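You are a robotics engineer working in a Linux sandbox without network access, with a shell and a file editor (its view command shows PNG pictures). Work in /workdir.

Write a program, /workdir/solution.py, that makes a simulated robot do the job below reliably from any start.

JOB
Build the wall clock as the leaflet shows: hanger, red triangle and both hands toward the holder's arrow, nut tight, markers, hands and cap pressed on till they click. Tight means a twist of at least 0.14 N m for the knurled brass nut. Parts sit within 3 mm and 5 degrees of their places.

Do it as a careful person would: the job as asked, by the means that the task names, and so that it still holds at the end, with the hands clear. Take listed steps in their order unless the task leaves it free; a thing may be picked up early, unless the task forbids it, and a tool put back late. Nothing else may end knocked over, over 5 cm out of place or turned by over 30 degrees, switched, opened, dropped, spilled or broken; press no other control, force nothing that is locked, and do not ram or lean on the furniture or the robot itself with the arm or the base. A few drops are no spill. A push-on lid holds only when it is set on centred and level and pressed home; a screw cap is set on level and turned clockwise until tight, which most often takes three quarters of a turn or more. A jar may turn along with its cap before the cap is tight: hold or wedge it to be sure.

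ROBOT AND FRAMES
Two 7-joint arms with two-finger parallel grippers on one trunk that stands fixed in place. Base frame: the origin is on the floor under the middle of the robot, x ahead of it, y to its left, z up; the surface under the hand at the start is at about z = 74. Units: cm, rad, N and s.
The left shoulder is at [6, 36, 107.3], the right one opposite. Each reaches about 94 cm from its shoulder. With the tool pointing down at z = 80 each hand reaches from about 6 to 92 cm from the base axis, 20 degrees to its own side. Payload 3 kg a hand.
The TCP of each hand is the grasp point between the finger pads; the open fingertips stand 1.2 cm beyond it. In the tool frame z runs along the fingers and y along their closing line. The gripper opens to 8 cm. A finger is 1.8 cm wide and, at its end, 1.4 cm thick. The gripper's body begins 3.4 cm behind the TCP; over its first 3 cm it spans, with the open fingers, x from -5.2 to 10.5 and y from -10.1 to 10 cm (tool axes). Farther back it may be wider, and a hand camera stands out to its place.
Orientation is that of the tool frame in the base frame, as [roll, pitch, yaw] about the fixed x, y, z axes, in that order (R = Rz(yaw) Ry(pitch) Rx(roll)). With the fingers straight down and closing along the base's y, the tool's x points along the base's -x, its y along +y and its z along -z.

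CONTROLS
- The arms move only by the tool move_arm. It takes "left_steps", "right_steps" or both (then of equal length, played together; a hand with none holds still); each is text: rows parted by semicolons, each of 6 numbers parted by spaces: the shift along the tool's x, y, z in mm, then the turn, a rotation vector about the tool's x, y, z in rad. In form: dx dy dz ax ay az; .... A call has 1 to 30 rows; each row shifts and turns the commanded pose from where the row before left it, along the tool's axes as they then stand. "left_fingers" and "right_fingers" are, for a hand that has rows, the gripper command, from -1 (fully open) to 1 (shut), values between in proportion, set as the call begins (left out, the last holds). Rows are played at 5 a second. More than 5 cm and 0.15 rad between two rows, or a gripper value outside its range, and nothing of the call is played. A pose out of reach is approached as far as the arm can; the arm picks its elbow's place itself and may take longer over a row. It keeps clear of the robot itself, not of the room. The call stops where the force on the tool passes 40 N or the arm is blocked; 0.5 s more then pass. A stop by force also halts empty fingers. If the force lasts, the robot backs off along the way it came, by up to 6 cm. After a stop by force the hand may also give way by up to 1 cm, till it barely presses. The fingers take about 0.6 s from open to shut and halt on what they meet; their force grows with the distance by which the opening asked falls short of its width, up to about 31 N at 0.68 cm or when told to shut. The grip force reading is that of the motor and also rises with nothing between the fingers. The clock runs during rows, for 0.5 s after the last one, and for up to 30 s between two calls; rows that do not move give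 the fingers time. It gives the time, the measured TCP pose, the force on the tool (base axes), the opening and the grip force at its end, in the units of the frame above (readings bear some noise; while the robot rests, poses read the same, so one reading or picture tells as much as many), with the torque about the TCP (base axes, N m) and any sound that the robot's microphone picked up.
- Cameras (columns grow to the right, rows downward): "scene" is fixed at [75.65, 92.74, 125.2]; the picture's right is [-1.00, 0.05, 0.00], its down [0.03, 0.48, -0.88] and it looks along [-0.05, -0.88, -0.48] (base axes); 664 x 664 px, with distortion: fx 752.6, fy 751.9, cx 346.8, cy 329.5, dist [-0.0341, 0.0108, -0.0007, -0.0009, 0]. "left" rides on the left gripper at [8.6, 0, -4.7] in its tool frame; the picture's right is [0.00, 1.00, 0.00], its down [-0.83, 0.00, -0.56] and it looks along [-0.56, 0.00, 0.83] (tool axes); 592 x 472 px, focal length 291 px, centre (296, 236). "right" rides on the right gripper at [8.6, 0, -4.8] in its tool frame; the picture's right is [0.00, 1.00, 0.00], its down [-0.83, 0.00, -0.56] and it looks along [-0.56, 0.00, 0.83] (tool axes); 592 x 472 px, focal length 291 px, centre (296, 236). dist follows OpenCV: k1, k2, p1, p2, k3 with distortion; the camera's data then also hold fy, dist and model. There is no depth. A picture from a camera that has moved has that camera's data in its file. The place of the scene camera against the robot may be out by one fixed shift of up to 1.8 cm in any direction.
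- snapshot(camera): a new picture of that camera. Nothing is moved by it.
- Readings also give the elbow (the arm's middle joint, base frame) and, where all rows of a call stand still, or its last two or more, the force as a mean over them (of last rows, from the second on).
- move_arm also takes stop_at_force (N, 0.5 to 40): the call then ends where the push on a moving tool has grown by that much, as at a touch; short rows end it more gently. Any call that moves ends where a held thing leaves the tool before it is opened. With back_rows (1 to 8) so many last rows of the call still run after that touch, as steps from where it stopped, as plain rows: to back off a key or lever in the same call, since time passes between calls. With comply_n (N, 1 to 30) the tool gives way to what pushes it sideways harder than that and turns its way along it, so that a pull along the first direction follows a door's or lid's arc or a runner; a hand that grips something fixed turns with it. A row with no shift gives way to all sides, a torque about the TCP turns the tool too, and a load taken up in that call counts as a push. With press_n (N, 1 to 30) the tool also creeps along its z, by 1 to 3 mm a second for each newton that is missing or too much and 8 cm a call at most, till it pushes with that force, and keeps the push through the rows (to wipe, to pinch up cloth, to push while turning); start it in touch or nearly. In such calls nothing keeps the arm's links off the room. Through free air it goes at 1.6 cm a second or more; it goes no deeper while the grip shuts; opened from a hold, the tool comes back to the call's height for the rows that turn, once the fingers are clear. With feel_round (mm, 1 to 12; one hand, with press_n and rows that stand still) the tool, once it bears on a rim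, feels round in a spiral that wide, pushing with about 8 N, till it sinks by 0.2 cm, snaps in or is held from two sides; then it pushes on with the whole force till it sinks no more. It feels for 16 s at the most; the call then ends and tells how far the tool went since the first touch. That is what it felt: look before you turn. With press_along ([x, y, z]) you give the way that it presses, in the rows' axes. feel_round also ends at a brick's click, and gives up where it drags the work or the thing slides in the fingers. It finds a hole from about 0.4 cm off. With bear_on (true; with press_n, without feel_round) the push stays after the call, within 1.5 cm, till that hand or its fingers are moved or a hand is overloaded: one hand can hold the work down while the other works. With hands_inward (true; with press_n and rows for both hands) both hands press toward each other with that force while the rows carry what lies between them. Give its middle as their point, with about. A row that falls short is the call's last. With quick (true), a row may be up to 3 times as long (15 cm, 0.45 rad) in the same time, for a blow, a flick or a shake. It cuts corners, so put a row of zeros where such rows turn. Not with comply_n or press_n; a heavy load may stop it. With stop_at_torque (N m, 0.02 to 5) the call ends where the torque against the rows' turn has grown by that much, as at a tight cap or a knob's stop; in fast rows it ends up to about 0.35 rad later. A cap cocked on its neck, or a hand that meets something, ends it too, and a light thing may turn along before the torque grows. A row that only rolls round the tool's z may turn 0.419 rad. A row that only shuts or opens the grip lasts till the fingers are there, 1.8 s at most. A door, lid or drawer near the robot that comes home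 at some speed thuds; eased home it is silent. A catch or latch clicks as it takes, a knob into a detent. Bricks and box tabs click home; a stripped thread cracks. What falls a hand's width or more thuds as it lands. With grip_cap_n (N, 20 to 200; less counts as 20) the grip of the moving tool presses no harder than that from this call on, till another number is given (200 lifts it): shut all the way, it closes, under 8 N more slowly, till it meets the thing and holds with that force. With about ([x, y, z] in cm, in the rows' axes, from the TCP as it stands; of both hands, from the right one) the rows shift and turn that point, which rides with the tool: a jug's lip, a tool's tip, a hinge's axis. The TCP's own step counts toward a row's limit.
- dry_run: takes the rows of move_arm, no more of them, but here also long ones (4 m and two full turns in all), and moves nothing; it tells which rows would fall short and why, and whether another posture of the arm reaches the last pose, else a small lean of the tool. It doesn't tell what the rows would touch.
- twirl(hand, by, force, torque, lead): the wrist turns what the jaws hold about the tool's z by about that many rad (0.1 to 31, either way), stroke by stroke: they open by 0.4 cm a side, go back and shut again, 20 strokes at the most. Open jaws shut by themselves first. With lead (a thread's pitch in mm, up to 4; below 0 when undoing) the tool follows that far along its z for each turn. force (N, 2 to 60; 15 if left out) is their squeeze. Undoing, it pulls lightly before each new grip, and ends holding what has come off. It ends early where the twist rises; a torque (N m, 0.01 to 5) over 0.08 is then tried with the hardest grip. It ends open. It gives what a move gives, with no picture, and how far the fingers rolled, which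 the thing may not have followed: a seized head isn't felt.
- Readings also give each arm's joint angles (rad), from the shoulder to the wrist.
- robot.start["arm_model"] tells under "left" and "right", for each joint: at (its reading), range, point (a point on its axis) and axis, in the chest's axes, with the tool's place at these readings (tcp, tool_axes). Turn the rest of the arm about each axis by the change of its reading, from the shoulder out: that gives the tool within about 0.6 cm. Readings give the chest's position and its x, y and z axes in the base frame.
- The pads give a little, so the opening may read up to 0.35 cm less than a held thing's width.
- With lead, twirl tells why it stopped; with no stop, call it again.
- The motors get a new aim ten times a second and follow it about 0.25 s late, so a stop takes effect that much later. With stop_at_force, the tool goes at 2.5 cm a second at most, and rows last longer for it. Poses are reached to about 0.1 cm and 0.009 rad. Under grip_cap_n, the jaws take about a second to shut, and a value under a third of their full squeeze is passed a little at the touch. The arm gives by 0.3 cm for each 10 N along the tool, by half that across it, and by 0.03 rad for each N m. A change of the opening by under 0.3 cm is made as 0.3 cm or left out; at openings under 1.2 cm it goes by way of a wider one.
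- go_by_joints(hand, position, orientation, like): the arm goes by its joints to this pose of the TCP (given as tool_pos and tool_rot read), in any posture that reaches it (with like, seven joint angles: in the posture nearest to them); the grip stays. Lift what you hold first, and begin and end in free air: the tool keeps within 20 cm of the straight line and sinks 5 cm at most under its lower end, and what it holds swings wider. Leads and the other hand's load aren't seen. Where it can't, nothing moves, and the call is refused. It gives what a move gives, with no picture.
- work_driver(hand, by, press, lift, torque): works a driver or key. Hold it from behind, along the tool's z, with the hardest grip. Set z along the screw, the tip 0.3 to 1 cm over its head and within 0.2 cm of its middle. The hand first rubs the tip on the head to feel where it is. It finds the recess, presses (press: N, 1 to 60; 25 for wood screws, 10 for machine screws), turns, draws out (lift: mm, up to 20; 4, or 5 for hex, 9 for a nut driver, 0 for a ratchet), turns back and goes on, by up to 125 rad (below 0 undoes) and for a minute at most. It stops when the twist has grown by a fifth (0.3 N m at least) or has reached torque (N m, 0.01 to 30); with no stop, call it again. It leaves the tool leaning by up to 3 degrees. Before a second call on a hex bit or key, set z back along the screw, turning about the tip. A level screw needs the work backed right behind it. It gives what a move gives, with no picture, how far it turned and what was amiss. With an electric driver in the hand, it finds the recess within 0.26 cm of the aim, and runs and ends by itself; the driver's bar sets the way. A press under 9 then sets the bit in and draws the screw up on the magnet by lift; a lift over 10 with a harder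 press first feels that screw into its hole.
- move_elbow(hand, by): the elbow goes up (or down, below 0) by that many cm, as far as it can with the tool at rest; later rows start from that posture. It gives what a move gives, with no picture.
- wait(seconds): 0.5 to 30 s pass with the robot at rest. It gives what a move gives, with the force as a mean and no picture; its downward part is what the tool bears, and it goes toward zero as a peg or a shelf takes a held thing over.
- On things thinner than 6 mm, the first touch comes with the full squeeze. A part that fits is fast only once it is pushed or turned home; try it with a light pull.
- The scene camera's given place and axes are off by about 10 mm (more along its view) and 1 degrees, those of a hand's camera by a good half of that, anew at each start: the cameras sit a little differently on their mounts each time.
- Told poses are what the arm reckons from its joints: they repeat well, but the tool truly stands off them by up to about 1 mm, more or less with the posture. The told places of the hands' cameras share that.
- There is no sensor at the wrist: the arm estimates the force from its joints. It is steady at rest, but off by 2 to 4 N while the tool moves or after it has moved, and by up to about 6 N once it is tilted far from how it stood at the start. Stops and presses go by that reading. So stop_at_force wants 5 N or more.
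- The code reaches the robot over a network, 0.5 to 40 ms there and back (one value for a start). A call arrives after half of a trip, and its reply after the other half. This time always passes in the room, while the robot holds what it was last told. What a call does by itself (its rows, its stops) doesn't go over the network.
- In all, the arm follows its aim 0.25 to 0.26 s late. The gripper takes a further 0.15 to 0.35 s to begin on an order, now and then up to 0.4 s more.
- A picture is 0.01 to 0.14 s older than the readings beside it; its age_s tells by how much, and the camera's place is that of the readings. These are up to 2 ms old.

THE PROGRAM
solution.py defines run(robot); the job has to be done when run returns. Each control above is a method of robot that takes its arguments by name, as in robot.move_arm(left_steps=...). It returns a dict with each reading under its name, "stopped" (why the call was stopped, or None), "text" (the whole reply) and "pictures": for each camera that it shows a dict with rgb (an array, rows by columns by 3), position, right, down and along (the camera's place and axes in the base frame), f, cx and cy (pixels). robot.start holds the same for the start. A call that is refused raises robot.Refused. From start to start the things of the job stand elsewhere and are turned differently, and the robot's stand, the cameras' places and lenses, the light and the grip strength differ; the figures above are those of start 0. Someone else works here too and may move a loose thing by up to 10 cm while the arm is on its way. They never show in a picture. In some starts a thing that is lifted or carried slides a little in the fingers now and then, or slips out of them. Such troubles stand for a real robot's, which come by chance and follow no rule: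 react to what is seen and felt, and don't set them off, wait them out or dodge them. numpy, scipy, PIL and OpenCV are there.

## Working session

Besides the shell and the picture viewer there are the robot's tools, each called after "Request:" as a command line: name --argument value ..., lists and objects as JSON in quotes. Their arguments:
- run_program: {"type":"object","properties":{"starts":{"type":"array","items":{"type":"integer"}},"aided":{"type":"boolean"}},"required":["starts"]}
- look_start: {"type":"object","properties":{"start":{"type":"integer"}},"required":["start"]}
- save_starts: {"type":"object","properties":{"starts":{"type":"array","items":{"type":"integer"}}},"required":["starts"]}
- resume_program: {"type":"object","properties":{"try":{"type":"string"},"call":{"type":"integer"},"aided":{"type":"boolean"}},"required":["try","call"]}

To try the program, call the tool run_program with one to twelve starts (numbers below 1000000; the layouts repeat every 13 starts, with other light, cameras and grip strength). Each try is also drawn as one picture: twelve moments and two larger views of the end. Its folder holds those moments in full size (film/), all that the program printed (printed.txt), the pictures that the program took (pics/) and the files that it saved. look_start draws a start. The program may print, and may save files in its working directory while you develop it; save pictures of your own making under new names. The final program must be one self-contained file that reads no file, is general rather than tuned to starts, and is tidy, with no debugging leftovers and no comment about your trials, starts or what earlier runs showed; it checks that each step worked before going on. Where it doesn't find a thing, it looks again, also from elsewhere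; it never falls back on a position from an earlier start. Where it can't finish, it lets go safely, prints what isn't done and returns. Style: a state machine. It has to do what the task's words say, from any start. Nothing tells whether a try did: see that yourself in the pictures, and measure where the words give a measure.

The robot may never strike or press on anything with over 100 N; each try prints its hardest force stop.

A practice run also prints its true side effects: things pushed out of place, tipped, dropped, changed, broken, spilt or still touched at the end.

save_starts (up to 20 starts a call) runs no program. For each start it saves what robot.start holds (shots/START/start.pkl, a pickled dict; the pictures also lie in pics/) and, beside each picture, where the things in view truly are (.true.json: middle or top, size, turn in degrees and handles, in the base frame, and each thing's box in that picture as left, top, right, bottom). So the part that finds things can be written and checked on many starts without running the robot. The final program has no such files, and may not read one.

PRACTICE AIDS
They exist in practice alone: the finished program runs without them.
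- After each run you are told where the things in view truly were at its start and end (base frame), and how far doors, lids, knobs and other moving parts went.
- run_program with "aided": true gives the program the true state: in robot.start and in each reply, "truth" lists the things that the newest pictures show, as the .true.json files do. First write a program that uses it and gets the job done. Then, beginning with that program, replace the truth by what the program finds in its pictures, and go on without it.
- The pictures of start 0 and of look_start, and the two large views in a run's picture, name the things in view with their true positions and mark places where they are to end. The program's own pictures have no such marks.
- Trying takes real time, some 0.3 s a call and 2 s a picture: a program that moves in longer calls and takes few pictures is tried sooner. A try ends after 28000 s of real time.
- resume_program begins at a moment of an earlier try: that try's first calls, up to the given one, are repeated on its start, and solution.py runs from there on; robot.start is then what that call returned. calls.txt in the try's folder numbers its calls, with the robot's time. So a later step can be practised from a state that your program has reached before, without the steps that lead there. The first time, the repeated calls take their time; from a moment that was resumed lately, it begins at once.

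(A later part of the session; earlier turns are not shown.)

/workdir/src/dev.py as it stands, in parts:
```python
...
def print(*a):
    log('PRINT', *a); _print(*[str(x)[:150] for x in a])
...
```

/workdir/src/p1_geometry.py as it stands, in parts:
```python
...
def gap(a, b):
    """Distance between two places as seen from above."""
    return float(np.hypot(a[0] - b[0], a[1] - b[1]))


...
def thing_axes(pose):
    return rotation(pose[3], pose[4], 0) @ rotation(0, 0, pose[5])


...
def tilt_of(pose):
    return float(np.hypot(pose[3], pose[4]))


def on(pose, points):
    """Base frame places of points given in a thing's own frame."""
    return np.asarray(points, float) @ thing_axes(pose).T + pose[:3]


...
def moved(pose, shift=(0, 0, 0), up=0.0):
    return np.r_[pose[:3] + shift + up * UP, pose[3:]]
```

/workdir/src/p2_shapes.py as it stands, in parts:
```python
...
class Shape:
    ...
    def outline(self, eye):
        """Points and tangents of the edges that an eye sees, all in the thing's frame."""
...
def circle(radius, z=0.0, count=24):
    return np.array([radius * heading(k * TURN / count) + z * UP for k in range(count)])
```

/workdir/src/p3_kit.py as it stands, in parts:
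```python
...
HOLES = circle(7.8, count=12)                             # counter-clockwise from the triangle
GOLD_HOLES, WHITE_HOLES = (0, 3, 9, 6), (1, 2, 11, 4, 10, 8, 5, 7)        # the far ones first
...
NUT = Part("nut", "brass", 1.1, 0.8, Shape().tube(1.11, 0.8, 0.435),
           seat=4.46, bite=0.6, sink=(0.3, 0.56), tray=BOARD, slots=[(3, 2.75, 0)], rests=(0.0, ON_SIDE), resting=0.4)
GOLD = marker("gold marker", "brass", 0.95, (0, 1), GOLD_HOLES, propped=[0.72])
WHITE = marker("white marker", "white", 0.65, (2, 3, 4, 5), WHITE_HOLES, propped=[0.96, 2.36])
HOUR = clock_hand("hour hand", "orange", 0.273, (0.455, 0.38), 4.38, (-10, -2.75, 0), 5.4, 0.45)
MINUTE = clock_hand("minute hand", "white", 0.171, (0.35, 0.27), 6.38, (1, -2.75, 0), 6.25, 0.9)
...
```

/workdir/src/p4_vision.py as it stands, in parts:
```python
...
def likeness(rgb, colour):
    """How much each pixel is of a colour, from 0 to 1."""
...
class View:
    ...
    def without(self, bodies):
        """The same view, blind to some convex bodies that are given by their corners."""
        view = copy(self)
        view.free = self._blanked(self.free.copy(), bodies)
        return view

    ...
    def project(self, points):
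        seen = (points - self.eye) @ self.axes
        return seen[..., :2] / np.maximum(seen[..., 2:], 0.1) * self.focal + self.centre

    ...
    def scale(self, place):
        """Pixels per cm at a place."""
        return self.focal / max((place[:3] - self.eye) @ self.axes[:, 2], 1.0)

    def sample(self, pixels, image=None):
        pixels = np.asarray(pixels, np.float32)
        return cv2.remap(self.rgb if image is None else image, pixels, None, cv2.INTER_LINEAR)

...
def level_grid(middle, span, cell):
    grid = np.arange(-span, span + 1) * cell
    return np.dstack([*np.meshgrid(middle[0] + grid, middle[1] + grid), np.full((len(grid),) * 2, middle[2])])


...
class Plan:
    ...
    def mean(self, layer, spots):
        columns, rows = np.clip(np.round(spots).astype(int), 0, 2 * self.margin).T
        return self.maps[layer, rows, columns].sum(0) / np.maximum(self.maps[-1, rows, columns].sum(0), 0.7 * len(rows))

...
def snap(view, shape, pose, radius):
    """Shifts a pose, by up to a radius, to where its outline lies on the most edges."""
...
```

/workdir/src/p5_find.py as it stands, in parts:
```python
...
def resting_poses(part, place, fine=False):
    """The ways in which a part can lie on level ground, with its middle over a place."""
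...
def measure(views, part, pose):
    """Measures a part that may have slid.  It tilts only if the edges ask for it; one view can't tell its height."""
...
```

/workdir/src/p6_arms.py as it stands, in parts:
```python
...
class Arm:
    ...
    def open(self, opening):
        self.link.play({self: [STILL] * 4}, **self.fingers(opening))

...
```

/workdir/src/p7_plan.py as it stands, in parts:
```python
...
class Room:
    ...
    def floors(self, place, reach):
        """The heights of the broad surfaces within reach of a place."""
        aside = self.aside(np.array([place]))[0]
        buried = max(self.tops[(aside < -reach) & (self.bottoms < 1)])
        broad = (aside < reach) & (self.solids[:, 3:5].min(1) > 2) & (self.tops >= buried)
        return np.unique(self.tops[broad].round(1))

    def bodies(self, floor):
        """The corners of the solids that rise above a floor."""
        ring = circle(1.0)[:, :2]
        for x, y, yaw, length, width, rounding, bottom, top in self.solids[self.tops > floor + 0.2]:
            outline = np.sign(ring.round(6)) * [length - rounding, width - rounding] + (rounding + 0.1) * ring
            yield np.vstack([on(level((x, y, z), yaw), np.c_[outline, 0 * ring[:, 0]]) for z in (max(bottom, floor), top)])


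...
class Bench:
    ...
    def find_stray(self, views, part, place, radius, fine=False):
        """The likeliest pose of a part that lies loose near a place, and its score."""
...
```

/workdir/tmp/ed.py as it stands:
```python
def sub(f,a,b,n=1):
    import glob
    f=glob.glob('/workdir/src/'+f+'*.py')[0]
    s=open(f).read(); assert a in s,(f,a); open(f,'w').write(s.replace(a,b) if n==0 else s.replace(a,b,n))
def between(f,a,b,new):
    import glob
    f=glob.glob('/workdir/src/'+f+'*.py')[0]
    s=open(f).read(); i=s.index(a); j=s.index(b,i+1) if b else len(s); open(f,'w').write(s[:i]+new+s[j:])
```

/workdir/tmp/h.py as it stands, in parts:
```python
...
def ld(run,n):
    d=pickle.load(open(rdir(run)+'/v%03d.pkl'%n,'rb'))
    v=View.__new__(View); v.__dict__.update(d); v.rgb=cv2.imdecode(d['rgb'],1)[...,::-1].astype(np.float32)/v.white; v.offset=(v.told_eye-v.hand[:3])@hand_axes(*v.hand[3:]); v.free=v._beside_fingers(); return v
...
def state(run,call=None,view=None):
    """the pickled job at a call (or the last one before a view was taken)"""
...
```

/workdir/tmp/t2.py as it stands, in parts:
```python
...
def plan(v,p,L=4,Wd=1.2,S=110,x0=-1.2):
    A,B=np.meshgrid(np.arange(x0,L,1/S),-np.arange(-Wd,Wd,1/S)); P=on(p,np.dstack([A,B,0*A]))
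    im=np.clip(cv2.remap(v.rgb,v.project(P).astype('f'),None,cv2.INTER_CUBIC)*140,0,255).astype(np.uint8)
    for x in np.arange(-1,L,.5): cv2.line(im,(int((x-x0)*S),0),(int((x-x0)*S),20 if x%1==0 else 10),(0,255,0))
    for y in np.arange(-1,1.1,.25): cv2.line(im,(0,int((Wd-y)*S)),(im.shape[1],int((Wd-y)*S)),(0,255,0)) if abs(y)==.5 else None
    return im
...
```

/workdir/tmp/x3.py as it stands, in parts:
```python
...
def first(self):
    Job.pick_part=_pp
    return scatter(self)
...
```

```bash
cd /workdir && cat > tmp/e.py <<'EOF'
exec(open('tmp/ed.py').read())
between('p4','class Plan:','def snap(','''def slopes(rgb, blur):
    """How steeply the colour changes along each of eight directions."""
    dy, dx = np.gradient(cv2.GaussianBlur(rgb, (0, 0), blur), axis=(0, 1))
    return np.array([np.linalg.norm(dx * np.cos(a) + dy * np.sin(a), axis=2) for a in np.arange(8) * np.pi / 8])


def paler(rgb, width):
    """How much each pixel belongs to a narrow thing that is paler than its ground, from 0 to 1."""
    pale = cv2.GaussianBlur(rgb.min(2), (0, 0), 0.8) + 0.02
    ground = cv2.morphologyEx(pale, cv2.MORPH_OPEN, np.ones((width, width), np.uint8))
    return np.clip((pale / ground - 1.1) / 0.15, 0, 1)


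class Plan:
    """A view laid on a level plane, for trying a part's outline at all shifts at once."""

    def __init__(self, view, part, middle, reach, cell, extent):
        self.eye, self.part, self.middle, self.cell, self.extent = view.eye, part, middle, cell, extent
        self.margin = int((1.5 * extent + 1.5) / cell)
        pixels = view.project(level_grid(middle, reach + self.margin, cell))
        rgb, free = view.sample(pixels), view.sample(pixels, view.free).astype(np.float32)
        sharp = slopes(rgb, 0.8)
        edges = np.clip(1.6 * (sharp - np.maximum(np.roll(sharp, 4, 0), slopes(rgb, 2.5))) / (sharp + 0.012), 0, 1)
        colour = likeness(rgb, part.colour) * (paler(rgb, int(2.5 / cell)) if part.colour == "white" else 1)
        maps = np.array([*(edges * free), colour * free, free], np.float32)
        self.maps = sliding_window_view(maps, (2 * reach + 1,) * 2, axis=(1, 2))

    def laid(self, points):
        share = (self.middle[2] - self.eye[2]) / (points[:, 2:] - self.eye[2])
        return (self.eye + share * (points - self.eye) - self.middle)[:, :2] / self.cell + self.margin

    def means(self, layers, spots, groups):
        """For each group of spots, and each shift, the mean of a map under them."""
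        columns, rows = np.clip(np.round(spots).astype(int), 0, 2 * self.margin).T
        total, seen = (np.tensordot(groups.astype(np.float32), self.maps[k, rows, columns], 1) for k in (layers, -1))
        return total / np.maximum(seen, 0.7 * groups.sum(1, dtype=np.float32)[:, None, None])

    def scores(self, pose):
        """The colour and the edges of all directions have to fit; one straight edge is no sign."""
        points, tangents = self.part.shape.outline((self.eye - pose[:3]) @ thing_axes(pose))
        near, skin = points[:, 0] <= self.extent, self.part.skin[self.part.skin[:, 0] <= self.extent]
        spots = self.laid(on(pose, points[near]))
        along = self.laid(on(pose, (points + 0.01 * tangents)[near])) - spots
        across = np.round(np.arctan2(along[:, 0], -along[:, 1]) * 8 / np.pi).astype(int) % 8
        halves = (across - np.arange(0, 8, 2)[:, None]) % 8 < 4
        edges = self.means(across, spots, halves[halves.sum(1) > 5]).min(0)
        colour = self.means(-2, self.laid(on(pose, skin)), np.ones((1, len(skin))))[0]
        return edges * np.minimum(1, 1.4 * colour)


def rank(views, part, poses, radius, extent=None):
    """Shifts each of some poses near each other, by up to a radius, to where its edges and colour fit best.

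    What stands out farther than extent is left out.  Returns (pose, score from 0 to 1), the best first.
    """
    middle = np.mean([on(pose, part.skin).mean(0) for pose in poses], 0)
    cell = 1 / min(views[0].scale(middle), 16)
    reach = int(radius / cell) + 1
    plans = [Plan(view, part, middle, reach, cell, extent or part.extent + 0.05) for view in views]
    found = []
    for pose in poses:
        _, score, _, corner = cv2.minMaxLoc(np.mean([plan.scores(pose) for plan in plans], 0))
        found.append((moved(pose, np.r_[(np.array(corner) - reach) * cell, 0]), score))
    return sorted(found, key=lambda candidate: -candidate[1])


def scan(views, part, poses, radius):
    return rank(views, part, poses, radius)[0]


''')
between('p7','    def find_stray(','# ------------------------------------------------------------------------------'[:20]+'-'*60 if False else '\n\n# ----------------------------------------------------------------------------------- planning','''    def strays(self, views, part, place, radius, fine=False):
        """How a part may lie loose near a place: (pose, score) for each ground and tilt, the likeliest first."""
        room, found = self.room(), {}
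        rings = [on(self.dial, HOLES[k] + circle(1.25 if k in GOLD_HOLES else 0.7)) for k in range(12)]
        extent = 2.0 if part in (HOUR, MINUTE) and not fine else None
        for floor in room.floors(place, radius):
            blind = [view.without([*room.bodies(floor), *rings]) for view in views]
            for pose, score in rank(blind, part, resting_poses(part, np.r_[place[:2], floor], fine), radius, extent):
                kind = (round(pose[2], 1), round(tilt_of(pose), 1))
                if kind not in found and score > 0.1 and floor in room.floors(pose, part.extent):
                    found[kind] = (pose, score)
        return sorted(found.values(), key=lambda stray: -stray[1])

    def suspects(self, view, part, spot):
        """The places round a spot where a part seems to lie, the likeliest first."""
        tiles = [spot + (x, y, 0) for x, y in product((-9, -3, 3, 9), repeat=2)]
        found = [stray for tile in tiles for stray in self.strays([view], part, tile, 3.3)[:1]]
        places = [pose for pose, score in sorted(found, key=lambda stray: -stray[1]) if score > 0.2]
        return [place for k, place in enumerate(places) if all(gap(place, other) > 1.5 for other in places[:k])]
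''')
EOF
python tmp/e.py; cat > tmp/b5.py <<'EOF'
exec(open('tmp/h.py').read())
def short(p): return '(%.1f %.1f %.1f t%d)'%(*p[:3],np.degrees(tilt_of(p)))
for run,n,part,spot in (('31.14',148,WHITE,(66.6,-7.6)),('31.19',137,WHITE,(71.5,33.1)),('31.19',144,WHITE,(60,-12)),('31.19',67,NUT,(76.9,-2.8)),('31.19',193,MINUTE,None),('33.14',158,WHITE,(67,6)),('33.14',281,MINUTE,(76,-2)),('33.14',269,HOUR,(82,48)),('33.14',89,GOLD,(70,-1)),('33.19',168,WHITE,(79,18))):
    b=state(run,view=n).bench; v=ld(run,n)
    spot=np.r_[spot,0] if spot else v.middle(0)
    t=time.process_time()
    found=[s for x,y in product((-9,-3,3,9),repeat=2) for s in b.strays([v],part,spot+(x,y,0),3.3)[:1]]
    found=sorted(found,key=lambda x:-x[1])
    found=[x for k,x in enumerate(found) if all(gap(x[0],o[0])>1.5 for o in found[:k])]
    print(run,n,part.name,'%.1fs'%(time.process_time()-t),*['%s %.2f'%(short(p),s) for p,s in found[:4]])
for run,ns,part,spot in (('33.14',(90,91),GOLD,(69.5,-4.6)),('33.14',(159,160),WHITE,(67.2,-3.3)),('33.14',(238,239),WHITE,(67.2,-3.3)),('33.14',(282,283),MINUTE,(77.3,-5.4)),('33.14',(270,271),HOUR,(80.8,43.6)),('33.16',(260,261),WHITE,(66.8,-30.4)),('33.19',(234,235),WHITE,(71.9,33.3)),('33.19',(229,230),WHITE,(72.2,31.2)),('31.14',(149,150),WHITE,(66.6,-7.6)),('33.19',(209,210),WHITE,(91.9,-11.2)),('33.19',(169,170),WHITE,(72.4,26.7)),('33.19',(171,172),WHITE,(80.4,10.8)),('33.14',(284,285),MINUTE,(71.5,-12))):
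    b=state(run,view=ns[0]).bench; vs=[ld(run,n) for n in ns]; t=time.process_time()
    C=b.strays(vs,part,np.r_[spot,0],1.5,True)[:4]
    M=[measure(vs,part,p) for p,s in C]
    print(run,ns,part.name,'%.1fs'%(time.process_time()-t))
    for (p,s),(q,u) in zip(C,M): print('      ',short(p),'%.2f'%s,'->',short(q),'%.2f'%u,'%.2f'%scan(vs,part,[q],0.01)[1])
EOF
export OMP_NUM_THREADS=1; python tmp/b5.py
```

```text
31.14 148 white marker 3.2s (66.6 -7.6 2.4 t179) 0.91 (72.4 3.0 0.7 t90) 0.22 (72.6 -11.6 0.5 t55) 0.12 (64.2 -19.3 2.0 t90) 0.12
31.19 137 white marker 3.1s (71.5 33.1 1.0 t179) 0.80 (61.9 39.0 7.1 t135) 0.29 (71.8 27.2 1.0 t135) 0.29 (66.2 21.1 4.9 t55) 0.27
31.19 144 white marker 2.7s (47.7 -12.2 0.8 t0) 0.11 (48.0 -8.6 0.5 t55) 0.10
31.19 67 nut 1.5s (76.8 -2.8 0.0 t0) 0.65
31.19 193 minute hand 4.6s (77.4 32.1 0.7 t90) 0.48 (74.2 26.1 1.6 t90) 0.42 (77.6 13.5 5.1 t90) 0.24 (76.4 14.4 5.1 t90) 0.20
33.14 158 white marker 4.7s (67.2 -2.3 1.0 t135) 0.52 (71.1 3.9 1.3 t55) 0.28 (77.5 7.8 5.1 t90) 0.25 (64.7 17.5 5.4 t135) 0.23
33.14 281 minute hand 5.4s (77.3 -5.4 0.8 t179) 0.61 (71.9 3.0 0.7 t90) 0.52 (76.7 -8.8 0.7 t90) 0.33 (80.5 10.3 5.0 t89) 0.32
33.14 269 hour hand 3.0s (80.9 43.6 0.8 t179) 0.86
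33.14 89 gold marker 2.7s (69.5 -4.7 1.0 t179) 0.65
33.19 168 white marker 9.0s (73.1 26.1 1.8 t135) 0.52 (73.9 24.6 5.4 t135) 0.40 (80.6 11.3 5.1 t90) 0.33 (76.6 14.1 5.1 t90) 0.24
33.14 (90, 91) gold marker 0.6s
       (69.6 -4.4 0.6 t41) 0.42 -> (69.5 -4.5 0.7 t30) 0.74 0.66
       (69.5 -4.7 1.0 t179) 0.39 -> (69.5 -4.6 1.0 t179) 0.44 0.42
       (69.6 -4.8 0.8 t0) 0.33 -> (69.6 -4.6 0.7 t26) 0.66 0.60
       (69.4 -4.8 2.4 t179) 0.32 -> (69.5 -5.0 1.9 t186) 0.51 0.30
33.14 (159, 160) white marker 0.4s
       (67.3 -2.8 0.7 t90) 0.48 -> (67.2 -2.8 0.7 t90) 0.75 0.51
       (67.3 -3.3 1.0 t179) 0.40 -> (67.3 -3.3 1.0 t179) 0.52 0.39
       (67.3 -3.2 1.0 t135) 0.33 -> (67.3 -3.2 1.0 t135) 0.41 0.29
       (67.0 -3.3 0.5 t55) 0.31 -> (67.0 -3.3 0.5 t55) 0.50 0.31
33.14 (238, 239) white marker 0.4s
       (67.3 -2.8 0.7 t90) 0.49 -> (67.2 -2.8 0.7 t90) 0.69 0.50
       (67.2 -3.3 1.0 t179) 0.41 -> (67.2 -3.3 1.0 t179) 0.61 0.39
       (67.5 -3.1 1.0 t135) 0.34 -> (67.5 -3.1 1.0 t135) 0.42 0.33
       (67.0 -3.3 0.5 t55) 0.33 -> (67.0 -3.3 0.5 t55) 0.48 0.32
33.14 (282, 283) minute hand 2.4s
       (77.3 -5.5 0.0 t0) 0.68 -> (77.3 -5.5 0.0 t0) 0.71 0.56
       (77.3 -5.5 0.8 t179) 0.64 -> (77.3 -5.5 0.8 t179) 0.72 0.55
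       (77.5 -5.3 0.8 t0) 0.43 -> (77.3 -5.5 0.2 t3) 0.81 0.74
       (77.5 -5.3 1.6 t179) 0.42 -> (77.3 -5.5 0.9 t174) 0.88 0.79
33.14 (270, 271) hour hand 1.5s
       (80.8 43.6 0.0 t0) 0.79 -> (80.8 43.6 0.0 t0) 0.96 0.83
       (80.8 43.7 0.8 t179) 0.67 -> (80.8 43.6 0.8 t179) 0.81 0.67
       (81.3 43.9 0.7 t90) 0.42 -> (81.2 43.8 0.2 t67) 0.55 0.37
33.16 (260, 261) white marker 0.5s
       (66.5 -30.3 0.7 t90) 0.47 -> (66.5 -30.3 0.7 t90) 0.82 0.48
       (66.8 -30.5 1.0 t179) 0.46 -> (66.8 -30.4 1.0 t179) 0.54 0.45
       (66.8 -30.5 1.0 t135) 0.36 -> (66.8 -30.4 1.1 t173) 0.56 0.48
       (66.8 -30.1 0.5 t55) 0.33 -> (66.9 -30.1 0.5 t55) 0.46 0.32
33.19 (234, 235) white marker 0.4s
       (72.1 32.9 0.7 t90) 0.47 -> (72.1 33.0 0.7 t90) 0.72 0.48
       (71.9 33.4 1.0 t179) 0.44 -> (71.9 33.3 1.0 t179) 0.55 0.40
       (71.7 33.2 1.0 t135) 0.35 -> (71.7 33.2 1.0 t135) 0.47 0.30
       (72.3 33.5 0.5 t55) 0.34 -> (72.2 33.5 0.5 t55) 0.49 0.34
33.19 (229, 230) white marker 0.4s
       (72.3 31.1 1.0 t135) 0.63 -> (72.3 31.1 1.0 t135) 0.87 0.61
       (71.9 31.6 0.5 t55) 0.43 -> (71.9 31.6 0.5 t55) 0.64 0.43
       (72.0 31.4 1.0 t179) 0.42 -> (72.0 31.4 1.0 t179) 0.53 0.33
       (72.3 31.2 0.7 t90) 0.37 -> (72.3 31.1 1.0 t131) 0.81 0.64
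31.14 (149, 150) white marker 0.5s
       (66.6 -7.6 2.4 t179) 0.87 -> (66.6 -7.6 2.4 t179) 0.90 0.87
       (66.6 -7.6 2.4 t135) 0.50 -> (66.6 -7.6 2.4 t178) 0.91 0.89
       (66.8 -7.7 2.1 t0) 0.48 -> (66.8 -7.7 2.1 t0) 0.50 0.51
       (66.8 -7.2 1.9 t55) 0.45 -> (66.8 -7.2 1.9 t55) 0.57 0.44
33.19 (209, 210) white marker 0.5s
       (91.7 -11.6 0.7 t90) 0.32 -> (91.7 -11.6 0.7 t90) 0.41 0.28
       (91.7 -11.5 1.0 t135) 0.29 -> (91.8 -11.4 1.0 t135) 0.38 0.26
       (91.5 -11.3 1.0 t179) 0.28 -> (91.5 -11.3 1.0 t179) 0.46 0.25
       (91.9 -11.3 0.5 t55) 0.26 -> (91.9 -11.3 0.5 t55) 0.38 0.27
33.19 (169, 170) white marker 0.7s
       (72.7 27.0 0.6 t90) 0.30 -> (72.8 26.9 0.6 t90) 0.38 0.26
       (72.4 26.8 1.0 t135) 0.27 -> (72.4 26.8 1.0 t135) 0.27 0.23
       (73.0 26.1 1.5 t90) 0.26 -> (73.0 26.1 1.5 t90) 0.39 0.23
       (72.9 27.1 0.5 t55) 0.25 -> (72.8 27.0 0.2 t88) 0.42 0.33
33.19 (171, 172) white marker 0.7s
       (81.0 11.6 5.1 t90) 0.20 -> (80.4 10.8 4.5 t98) 0.44 0.15
       (81.0 11.3 5.4 t135) 0.18 -> (81.0 11.3 5.4 t135) 0.34 0.16
       (81.0 10.8 4.9 t55) 0.18 -> (80.9 10.9 4.9 t55) 0.37 0.18
       (80.0 9.7 5.4 t179) 0.14 -> (80.0 9.6 5.4 t179) 0.44 0.13
33.14 (284, 285) minute hand 2.3s
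       (73.3 -11.5 0.7 t90) 0.16 -> (73.3 -11.5 0.7 t90) 0.21 0.15
       (73.0 -11.3 0.0 t0) 0.14 -> (73.9 -10.8 0.3 t59) 0.34 0.05
       (73.1 -11.3 0.8 t179) 0.14 -> (73.2 -11.1 0.4 t183) 0.26 0.12
       (73.4 -11.7 2.1 t90) 0.11 -> (73.4 -12.0 2.0 t97) 0.32 0.06
```

```bash
cd /workdir && wc -l src/*.py && cat src/p1*.py src/p2*.py src/p3*.py
```

```text
   126 src/dev.py
    93 src/p1_geometry.py
    91 src/p2_shapes.py
   152 src/p3_kit.py
   296 src/p4_vision.py
   178 src/p5_find.py
   381 src/p6_arms.py
   289 src/p7_plan.py
   588 src/p8_job.py
  2194 total
"""Builds the wall clock kit with two arms, in the order of the leaflet.

The program is a state machine (class Job).  Every part is found in the hand cameras' pictures
by colour, measured by its edges, looked at again in the fingers and checked on its seat.

Units are cm, rad and N; the axes are the base's, with z counted from the table's top.  A thing's
pose is [x, y, z, tilt about x, tilt about y, yaw].  A hand's pose is [x, y, z, azimuth, lean,
roll]: its camera stands out toward the azimuth, and its fingers lean that way from straight down.
"""
from contextlib import suppress
from copy import copy
from dataclasses import dataclass
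from enum import Enum
from itertools import islice, product

import cv2
import numpy as np
from numpy.lib.stride_tricks import sliding_window_view
from scipy.ndimage import gaussian_filter1d, maximum_filter1d
from scipy.optimize import least_squares
from scipy.spatial.transform import Rotation

# ----------------------------------------------------------------------------------- geometry

UP = np.array([0.0, 0.0, 1.0])
TURN = 2 * np.pi


def rotation(*vector):
    return cv2.Rodrigues(np.array(vector, float))[0]


def heading(angle):
    return np.array([np.cos(angle), np.sin(angle), 0.0])


def bearing(vector):
    return np.arctan2(vector[1], vector[0])


def wrap(angle, period=TURN):
    return (angle + period / 2) % period - period / 2


def gap(a, b):
    """Distance between two places as seen from above."""
    return float(np.hypot(a[0] - b[0], a[1] - b[1]))


def level(place, yaw=0.0):
    """Pose of a thing that stands level."""
    return np.array([place[0], place[1], place[2], 0.0, 0.0, yaw])


def thing_axes(pose):
    return rotation(pose[3], pose[4], 0) @ rotation(0, 0, pose[5])


def thing_pose(place, axes):
    hinge = np.cross(UP, axes[:, 2])
    size = np.linalg.norm(hinge)
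    tilt = hinge * np.arctan2(size, axes[2, 2]) / size if size > 1e-9 else np.zeros(3)
    return np.r_[place, tilt[:2], bearing(rotation(*-tilt) @ axes[:, 0])]


def tilt_of(pose):
    return float(np.hypot(pose[3], pose[4]))


def on(pose, points):
    """Base frame places of points given in a thing's own frame."""
    return np.asarray(points, float) @ thing_axes(pose).T + pose[:3]


def hand_axes(azimuth, lean=0.0, roll=0.0):
    return (rotation(0, 0, azimuth) @ np.diag([1.0, -1.0, -1.0])
            @ rotation(0, lean, 0) @ rotation(roll, 0, 0))


def attitude(axes):
    """Azimuth, lean and roll of a hand's axes."""
    return np.array([bearing(axes[:, 0]), np.arcsin(axes[2, 0]), np.arctan2(-axes[2, 1], -axes[2, 2])])


def hand_pose(place, azimuth, lean=0.0, point=(0, 0, 0), roll=0.0):
    """The pose that brings a point of the tool frame to a place."""
    return np.r_[np.asarray(place[:3]) - hand_axes(azimuth, lean, roll) @ point, azimuth, lean, roll]


def moved(pose, shift=(0, 0, 0), up=0.0):
    return np.r_[pose[:3] + shift + up * UP, pose[3:]]


# ------------------------------------------------------------------------- outlines of things

# An edge lies between two faces, given by the elevations of their normals in degrees.  It
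# counts where it stands against the background; a crease also where both faces are in view.
FOOT, BRIM = (-90, 0), (0, 90)
TOP, UNDERSIDE = (90, 90), (-90, -90)


class Shape:
    """The edges of a thing in its own frame.  Level edges run counter-clockwise."""

    def __init__(self, tint=None, lid=0.0):
        self.tint = tint
        self.lid = lid                # radius of a disc round the origin that hides what is under it
        self.points = np.zeros((0, 3))
        self.tangents = np.zeros((0, 3))
        self.normals = np.zeros((0, 2, 3))
        self.creases = np.zeros(0, bool)
        self.walls = []

    def _add(self, points, tangents, faces, crease):
        rise = np.radians(faces)[None, :, None]
        normals = np.cos(rise) * np.cross(tangents, UP)[:, None] + np.sin(rise) * UP
        self.points = np.vstack([self.points, points])
        self.tangents = np.vstack([self.tangents, tangents])
        self.normals = np.vstack([self.normals, normals])
        self.creases = np.r_[self.creases, np.full(len(points), crease or faces[0] == faces[1])]
        return self

    def ring(self, radius, z, faces=TOP, centre=(0, 0), count=32, crease=False):
        angle = np.arange(count) * TURN / count
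        cos, sin, zero = np.cos(angle), np.sin(angle), np.zeros(count)
        points = np.c_[centre[0] + radius * cos, centre[1] + radius * sin, zero + z]
        return self._add(points, np.c_[-sin, cos, zero], faces, crease)

    def line(self, start, end, z, faces=TOP, count=12):
        start, end = np.r_[start, z], np.r_[end, z]
        share = 0.05 + 0.9 * (np.arange(count)[:, None] + 0.5) / count
        along = (end - start) / np.linalg.norm(end - start)
        return self._add(start + share * (end - start), np.tile(along, (count, 1)), faces, False)

    def polygon(self, corners, z, faces=TOP, count=12):
        for start, end in zip(corners, corners[1:] + corners[:1]):
            self.line(start, end, z, faces, count)
        return self

    def wall(self, radius, low, high, count=5):
        """The two flanks of a cylinder round the z axis."""
        self.walls.append((radius, low + (high - low) * (np.arange(count) + 0.5) / count))
        return self

    def stud(self, profile, creases=False):
        """A convex turned body; the profile lists (radius, z) from its foot to its top."""
        steps = np.diff(profile, axis=0)
        rises = [-90, *np.degrees(np.arctan2(-steps[:, 0], steps[:, 1])), 90]
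        for k, (radius, z) in enumerate(profile):
            self.ring(radius, z, (rises[k], rises[k + 1]), crease=creases)
        return self.wall(*profile[0], profile[1][1])

    def tube(self, radius, height, bore):
        return self.stud([(radius, 0), (radius, height)], True).ring(bore, height).ring(bore, 0, UNDERSIDE)

    def outline(self, eye):
        """Points and tangents of the edges that an eye sees, all in the thing's frame."""
        facing = (self.normals * (eye - self.points)[:, None]).sum(2) > 0
        seen = (facing[:, 0] != facing[:, 1]) | (facing[:, 0] & self.creases)
        points, tangents = [self.points[seen]], [self.tangents[seen]]
        away = np.hypot(eye[0], eye[1])
        for radius, heights in self.walls:
            if away > radius + 0.15 * abs(eye[2]):
                for sign in (1, -1):
                    flank = heading(bearing(eye) + sign * np.arccos(radius / away))
                    points.append(radius * flank + heights[:, None] * UP)
                    tangents.append(np.tile(UP, (len(heights), 1)))
        points, tangents = np.vstack(points), np.vstack(tangents)
        if self.lid and eye[2] > 0:
            crossing = points + (eye - points) * points[:, 2:] / (points[:, 2:] - eye[2])
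            seen = (points[:, 2] >= 0) | (np.linalg.norm(crossing, axis=1) > self.lid)
            points, tangents = points[seen], tangents[seen]
        return points, tangents


def rectangle(length, width):
    x, y = length / 2, width / 2
    return [(x, -y), (x, y), (-x, y), (-x, -y)]


def circle(radius, z=0.0, count=24):
    return np.array([radius * heading(k * TURN / count) + z * UP for k in range(count)])


# ------------------------------------------------------------------------------------ the kit

WARM, DARK = (0.7, 0.0, -0.7), (-0.58, -0.58, -0.58)      # how wood and rubber differ from the rest

HOLDER_SIZE, CLAMPS, HOLDER_TOP = (23.54, 21.05), (2.6, 26.0), 0.87
HOLDER_FACE = rectangle(*HOLDER_SIZE)
HOLDER = Shape(WARM).polygon(HOLDER_FACE, 0, BRIM, count=25)
POCKET = np.array([-1.25, 0.0, 0.03])                     # in the holder's frame; x is the arrow
POCKET_WIDTH, POCKET_FLOOR, POCKET_WALL = 7.0, HOLDER_TOP + POCKET[2], 1.7
POCKET_PLAY = 0.033                                       # how far the movement can turn in it, either way
POSTS, POST_TOP = [POCKET + (x, y, 0) for x, y in rectangle(11.04, 11.04)], 3.25
ARROW = np.array([[9.5, 0.5, 0], [9.5, -0.5, 0], [10.2, 0, 0]])

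SHAFT_BRASS, SHAFT_SLEEVE, SHAFT_TIP = 4.2, 5.25, 6.7     # their tops, above the movement's foot
MOVEMENT_FACE, MOVEMENT_TOP = rectangle(5.57, 5.57), 1.92


def with_case(shape):
    return shape.polygon(MOVEMENT_FACE, MOVEMENT_TOP, BRIM, 16).polygon(MOVEMENT_FACE, 0.17, FOOT, 16)


def with_hanger(shape):
    corners = [(3.2, -0.9), (5.2, -0.9), (5.2, 0.9), (3.2, 0.9)]
    for start, end in zip(corners, corners[1:]):
        shape.line(start, end, 0.22, count=8)
    return shape.ring(0.39, 0.22, centre=(4.31, 0), count=12)


def with_shaft(shape):
    shape.wall(0.26, 4.4, 5.2).wall(0.16, 5.5, 6.4).ring(0.11, SHAFT_TIP - 0.03, (30, 90), count=16)
    return shape.ring(0.26, SHAFT_SLEEVE, BRIM, count=12, crease=True)


CASE, HANGER = with_case(Shape()), with_hanger(Shape())
IN_POCKET = Shape().polygon(MOVEMENT_FACE, MOVEMENT_TOP, BRIM, 16).wall(0.395, 2.3, 4.1).wall(0.26, 4.4, 5.2)

DIAL_RADIUS, DIAL_THICK, STAND_RADIUS = 9.5, 1.0, 4.2
DIAL_STAND, DIAL_SEAT = 7.0, 4.3                          # its face, on the stand and in place
TRIANGLE = [(4.27, -1.22), (6.36, 0.0), (4.27, 1.22)]
HOLES = circle(7.8, count=12)                             # counter-clockwise from the triangle
GOLD_HOLES, WHITE_HOLES = (0, 3, 9, 6), (1, 2, 11, 4, 10, 8, 5, 7)        # the far ones first
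PIN, PIN_RADIUS = 0.75, 0.24


def dial_shape(filled=(), bare=False):
    """The dial, with its face's middle as origin and markers standing in some holes."""
    shape = Shape().ring(DIAL_RADIUS, 0, BRIM, count=120).ring(DIAL_RADIUS, -DIAL_THICK, FOOT, count=120)
    for k, hole in enumerate(HOLES[:, :2]):
        gold = k in GOLD_HOLES
        if k in filled:
            shape.ring(0.75 if gold else 0.45, 1.08, (45, 90), hole, 12, crease=True)
            shape.ring(0.95 if gold else 0.65, 0.88, TOP, hole, 12)
        else:
            shape.ring(1.17 if gold else 0.62, 0, TOP, hole, 16).ring(0.285, 0, TOP, hole, 10)
    return (shape.ring(0.43, 0, count=16) if bare else shape).polygon(TRIANGLE, 0, count=6)


@dataclass(eq=False)
class Tray:
    name: str
    size: tuple
    top: float
    bars: tuple = ()               # the middles of the tops of the bars that carry its flat parts


BAR = (0.8, 3.9)
BOARD = Tray("parts board", (25, 11), 0.8, bars=((-9, 2.75, 0.8), (-3, 2.75, 0.8)))
BLOCK = Tray("marker block", (25, 8.4), 1.4)
ON_SIDE, FLIPPED = np.pi / 2, np.pi - 1e-3


@dataclass(eq=False)
class Part:
    """A part that is pinched, with the middle of its underside as origin."""
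    name: str
    colour: str
    radius: float                  # where it is pinched
    height: float
    shape: Shape
    seat: float                    # where it ends
    bite: float                    # how far below its top the fingertips reach
    sink: tuple                    # heights over its seat: to which it is lowered, and at which it is on
    tray: Tray = None
    slots: list = ()               # where it waits, in the tray's frame
    rests: tuple = (0.0,)          # the tilts at which it may lie after a fall
    holes: tuple = (None,)         # of the dial, which take it; None is the middle
    pin: float = 0.0
    body: float = 0.0              # half the width of a case under the pinched part
    blade: float = 0.0             # how far a blade or hanger stands out along its x
    clicks: bool = False
    resting: float = 0.0           # how high over its seat it stays when it is only set on

    @property
    def entry(self):
        """The height over its seat at which it meets what takes it."""
        if self.body:
            return POCKET_WALL - POCKET_FLOOR
        return self.pin or POCKET_FLOOR + SHAFT_TIP - self.seat

    @property
    def extent(self):
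        return max(self.radius, self.blade)

    @property
    def hull(self):
        """Points on it, of which one is the lowest however it lies."""
        return np.vstack([self.shape.points, circle(self.radius), -self.pin * UP])

    @property
    def skin(self):
        """Points that show its colour from all sides."""
        if self.body:
            return circle(0.75 * self.body, MOVEMENT_TOP, 8)
        spine = [(share * self.blade, 0, 0.12) for share in (0.35, 0.5, 0.65, 0.8) if self.blade]
        return np.vstack([circle(0.68 * self.radius, 0.6 * self.height, 8), *spine])


def marker(name, colour, radius, columns, holes, propped):
    shape = Shape(lid=radius).stud([(radius, 0), (radius, 0.8), (radius - 0.2, 1.0)], creases=True) \
        .wall(PIN_RADIUS, -0.55, -0.05, 4).ring(0.12, -0.72, (-90, -30), count=8)
    return Part(name, colour, radius, 1.0, shape, seat=4.36, bite=0.68, sink=(0.1, 0.4), tray=BLOCK,
                slots=[(-10.5 + 4.2 * k, y, 0) for k in columns for y in (-2.2, 2.2)],
                rests=(0.0, *propped, ON_SIDE, FLIPPED), holes=holes, pin=PIN)


def clock_hand(name, colour, bore, widths, length, slot, seat, on_at):
    corners = [(1.0, -widths[0]), (length - 0.78, -widths[1]), (length, 0), (length - 0.78, widths[1]), (1.0, widths[0])]
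    shape = Shape().tube(0.7, 0.8, bore)
    for start, end, count in zip(corners, corners[1:], (14, 4, 4, 14)):
        shape.line(start, end, 0.15, BRIM, count).line(start, end, 0.08, FOOT, count)
    return Part(name, colour, 0.7, 0.8, shape, seat, bite=0.6, sink=(0.0, on_at), tray=BOARD, slots=[slot],
                rests=(0.0, ON_SIDE, FLIPPED), blade=length, clicks=True)


MOVEMENT = Part("movement", "black", 0.395, SHAFT_BRASS, with_shaft(with_hanger(with_case(Shape()))),
                seat=POCKET_FLOOR, bite=0.95, sink=(-0.15, 0.35), rests=(0.0, 0.2, 0.45), body=2.8, blade=5.3)
SPACER = Part("red spacer", "red", 1.4, 0.4, Shape().tube(1.4, 0.4, 0.45),
              seat=2.9, bite=0.65, sink=(0.35, 1.0), tray=BOARD, slots=BOARD.bars[:1])
WASHER = Part("washer", "steel", 1.05, 0.16, Shape().ring(1.05, 0.16).ring(0.455, 0.16),
              seat=4.3, bite=0.5, sink=(0.42, 0.55), tray=BOARD, slots=BOARD.bars[1:])
NUT = Part("nut", "brass", 1.1, 0.8, Shape().tube(1.11, 0.8, 0.435),
           seat=4.46, bite=0.6, sink=(0.3, 0.56), tray=BOARD, slots=[(3, 2.75, 0)], rests=(0.0, ON_SIDE), resting=0.4)
GOLD = marker("gold marker", "brass", 0.95, (0, 1), GOLD_HOLES, propped=[0.72])
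WHITE = marker("white marker", "white", 0.65, (2, 3, 4, 5), WHITE_HOLES, propped=[0.96, 2.36])
HOUR = clock_hand("hour hand", "orange", 0.273, (0.455, 0.38), 4.38, (-10, -2.75, 0), 5.4, 0.45)
MINUTE = clock_hand("minute hand", "white", 0.171, (0.35, 0.27), 6.38, (1, -2.75, 0), 6.25, 0.9)
CAP = Part("cap", "black", 0.65, 1.1, Shape().stud([(0.65, 0), (0.65, 0.8), (0.5, 0.99), (0.2, 1.09)]),
           seat=7.1, bite=0.85, sink=(0.0, 0.3), tray=BOARD, slots=[(9, 2.75, 0)],
           rests=(0.0, ON_SIDE, 2.25, 2.7, FLIPPED), clicks=True)
SMALL_PARTS = (SPACER, WASHER, NUT, GOLD, WHITE, HOUR, MINUTE, CAP)
```

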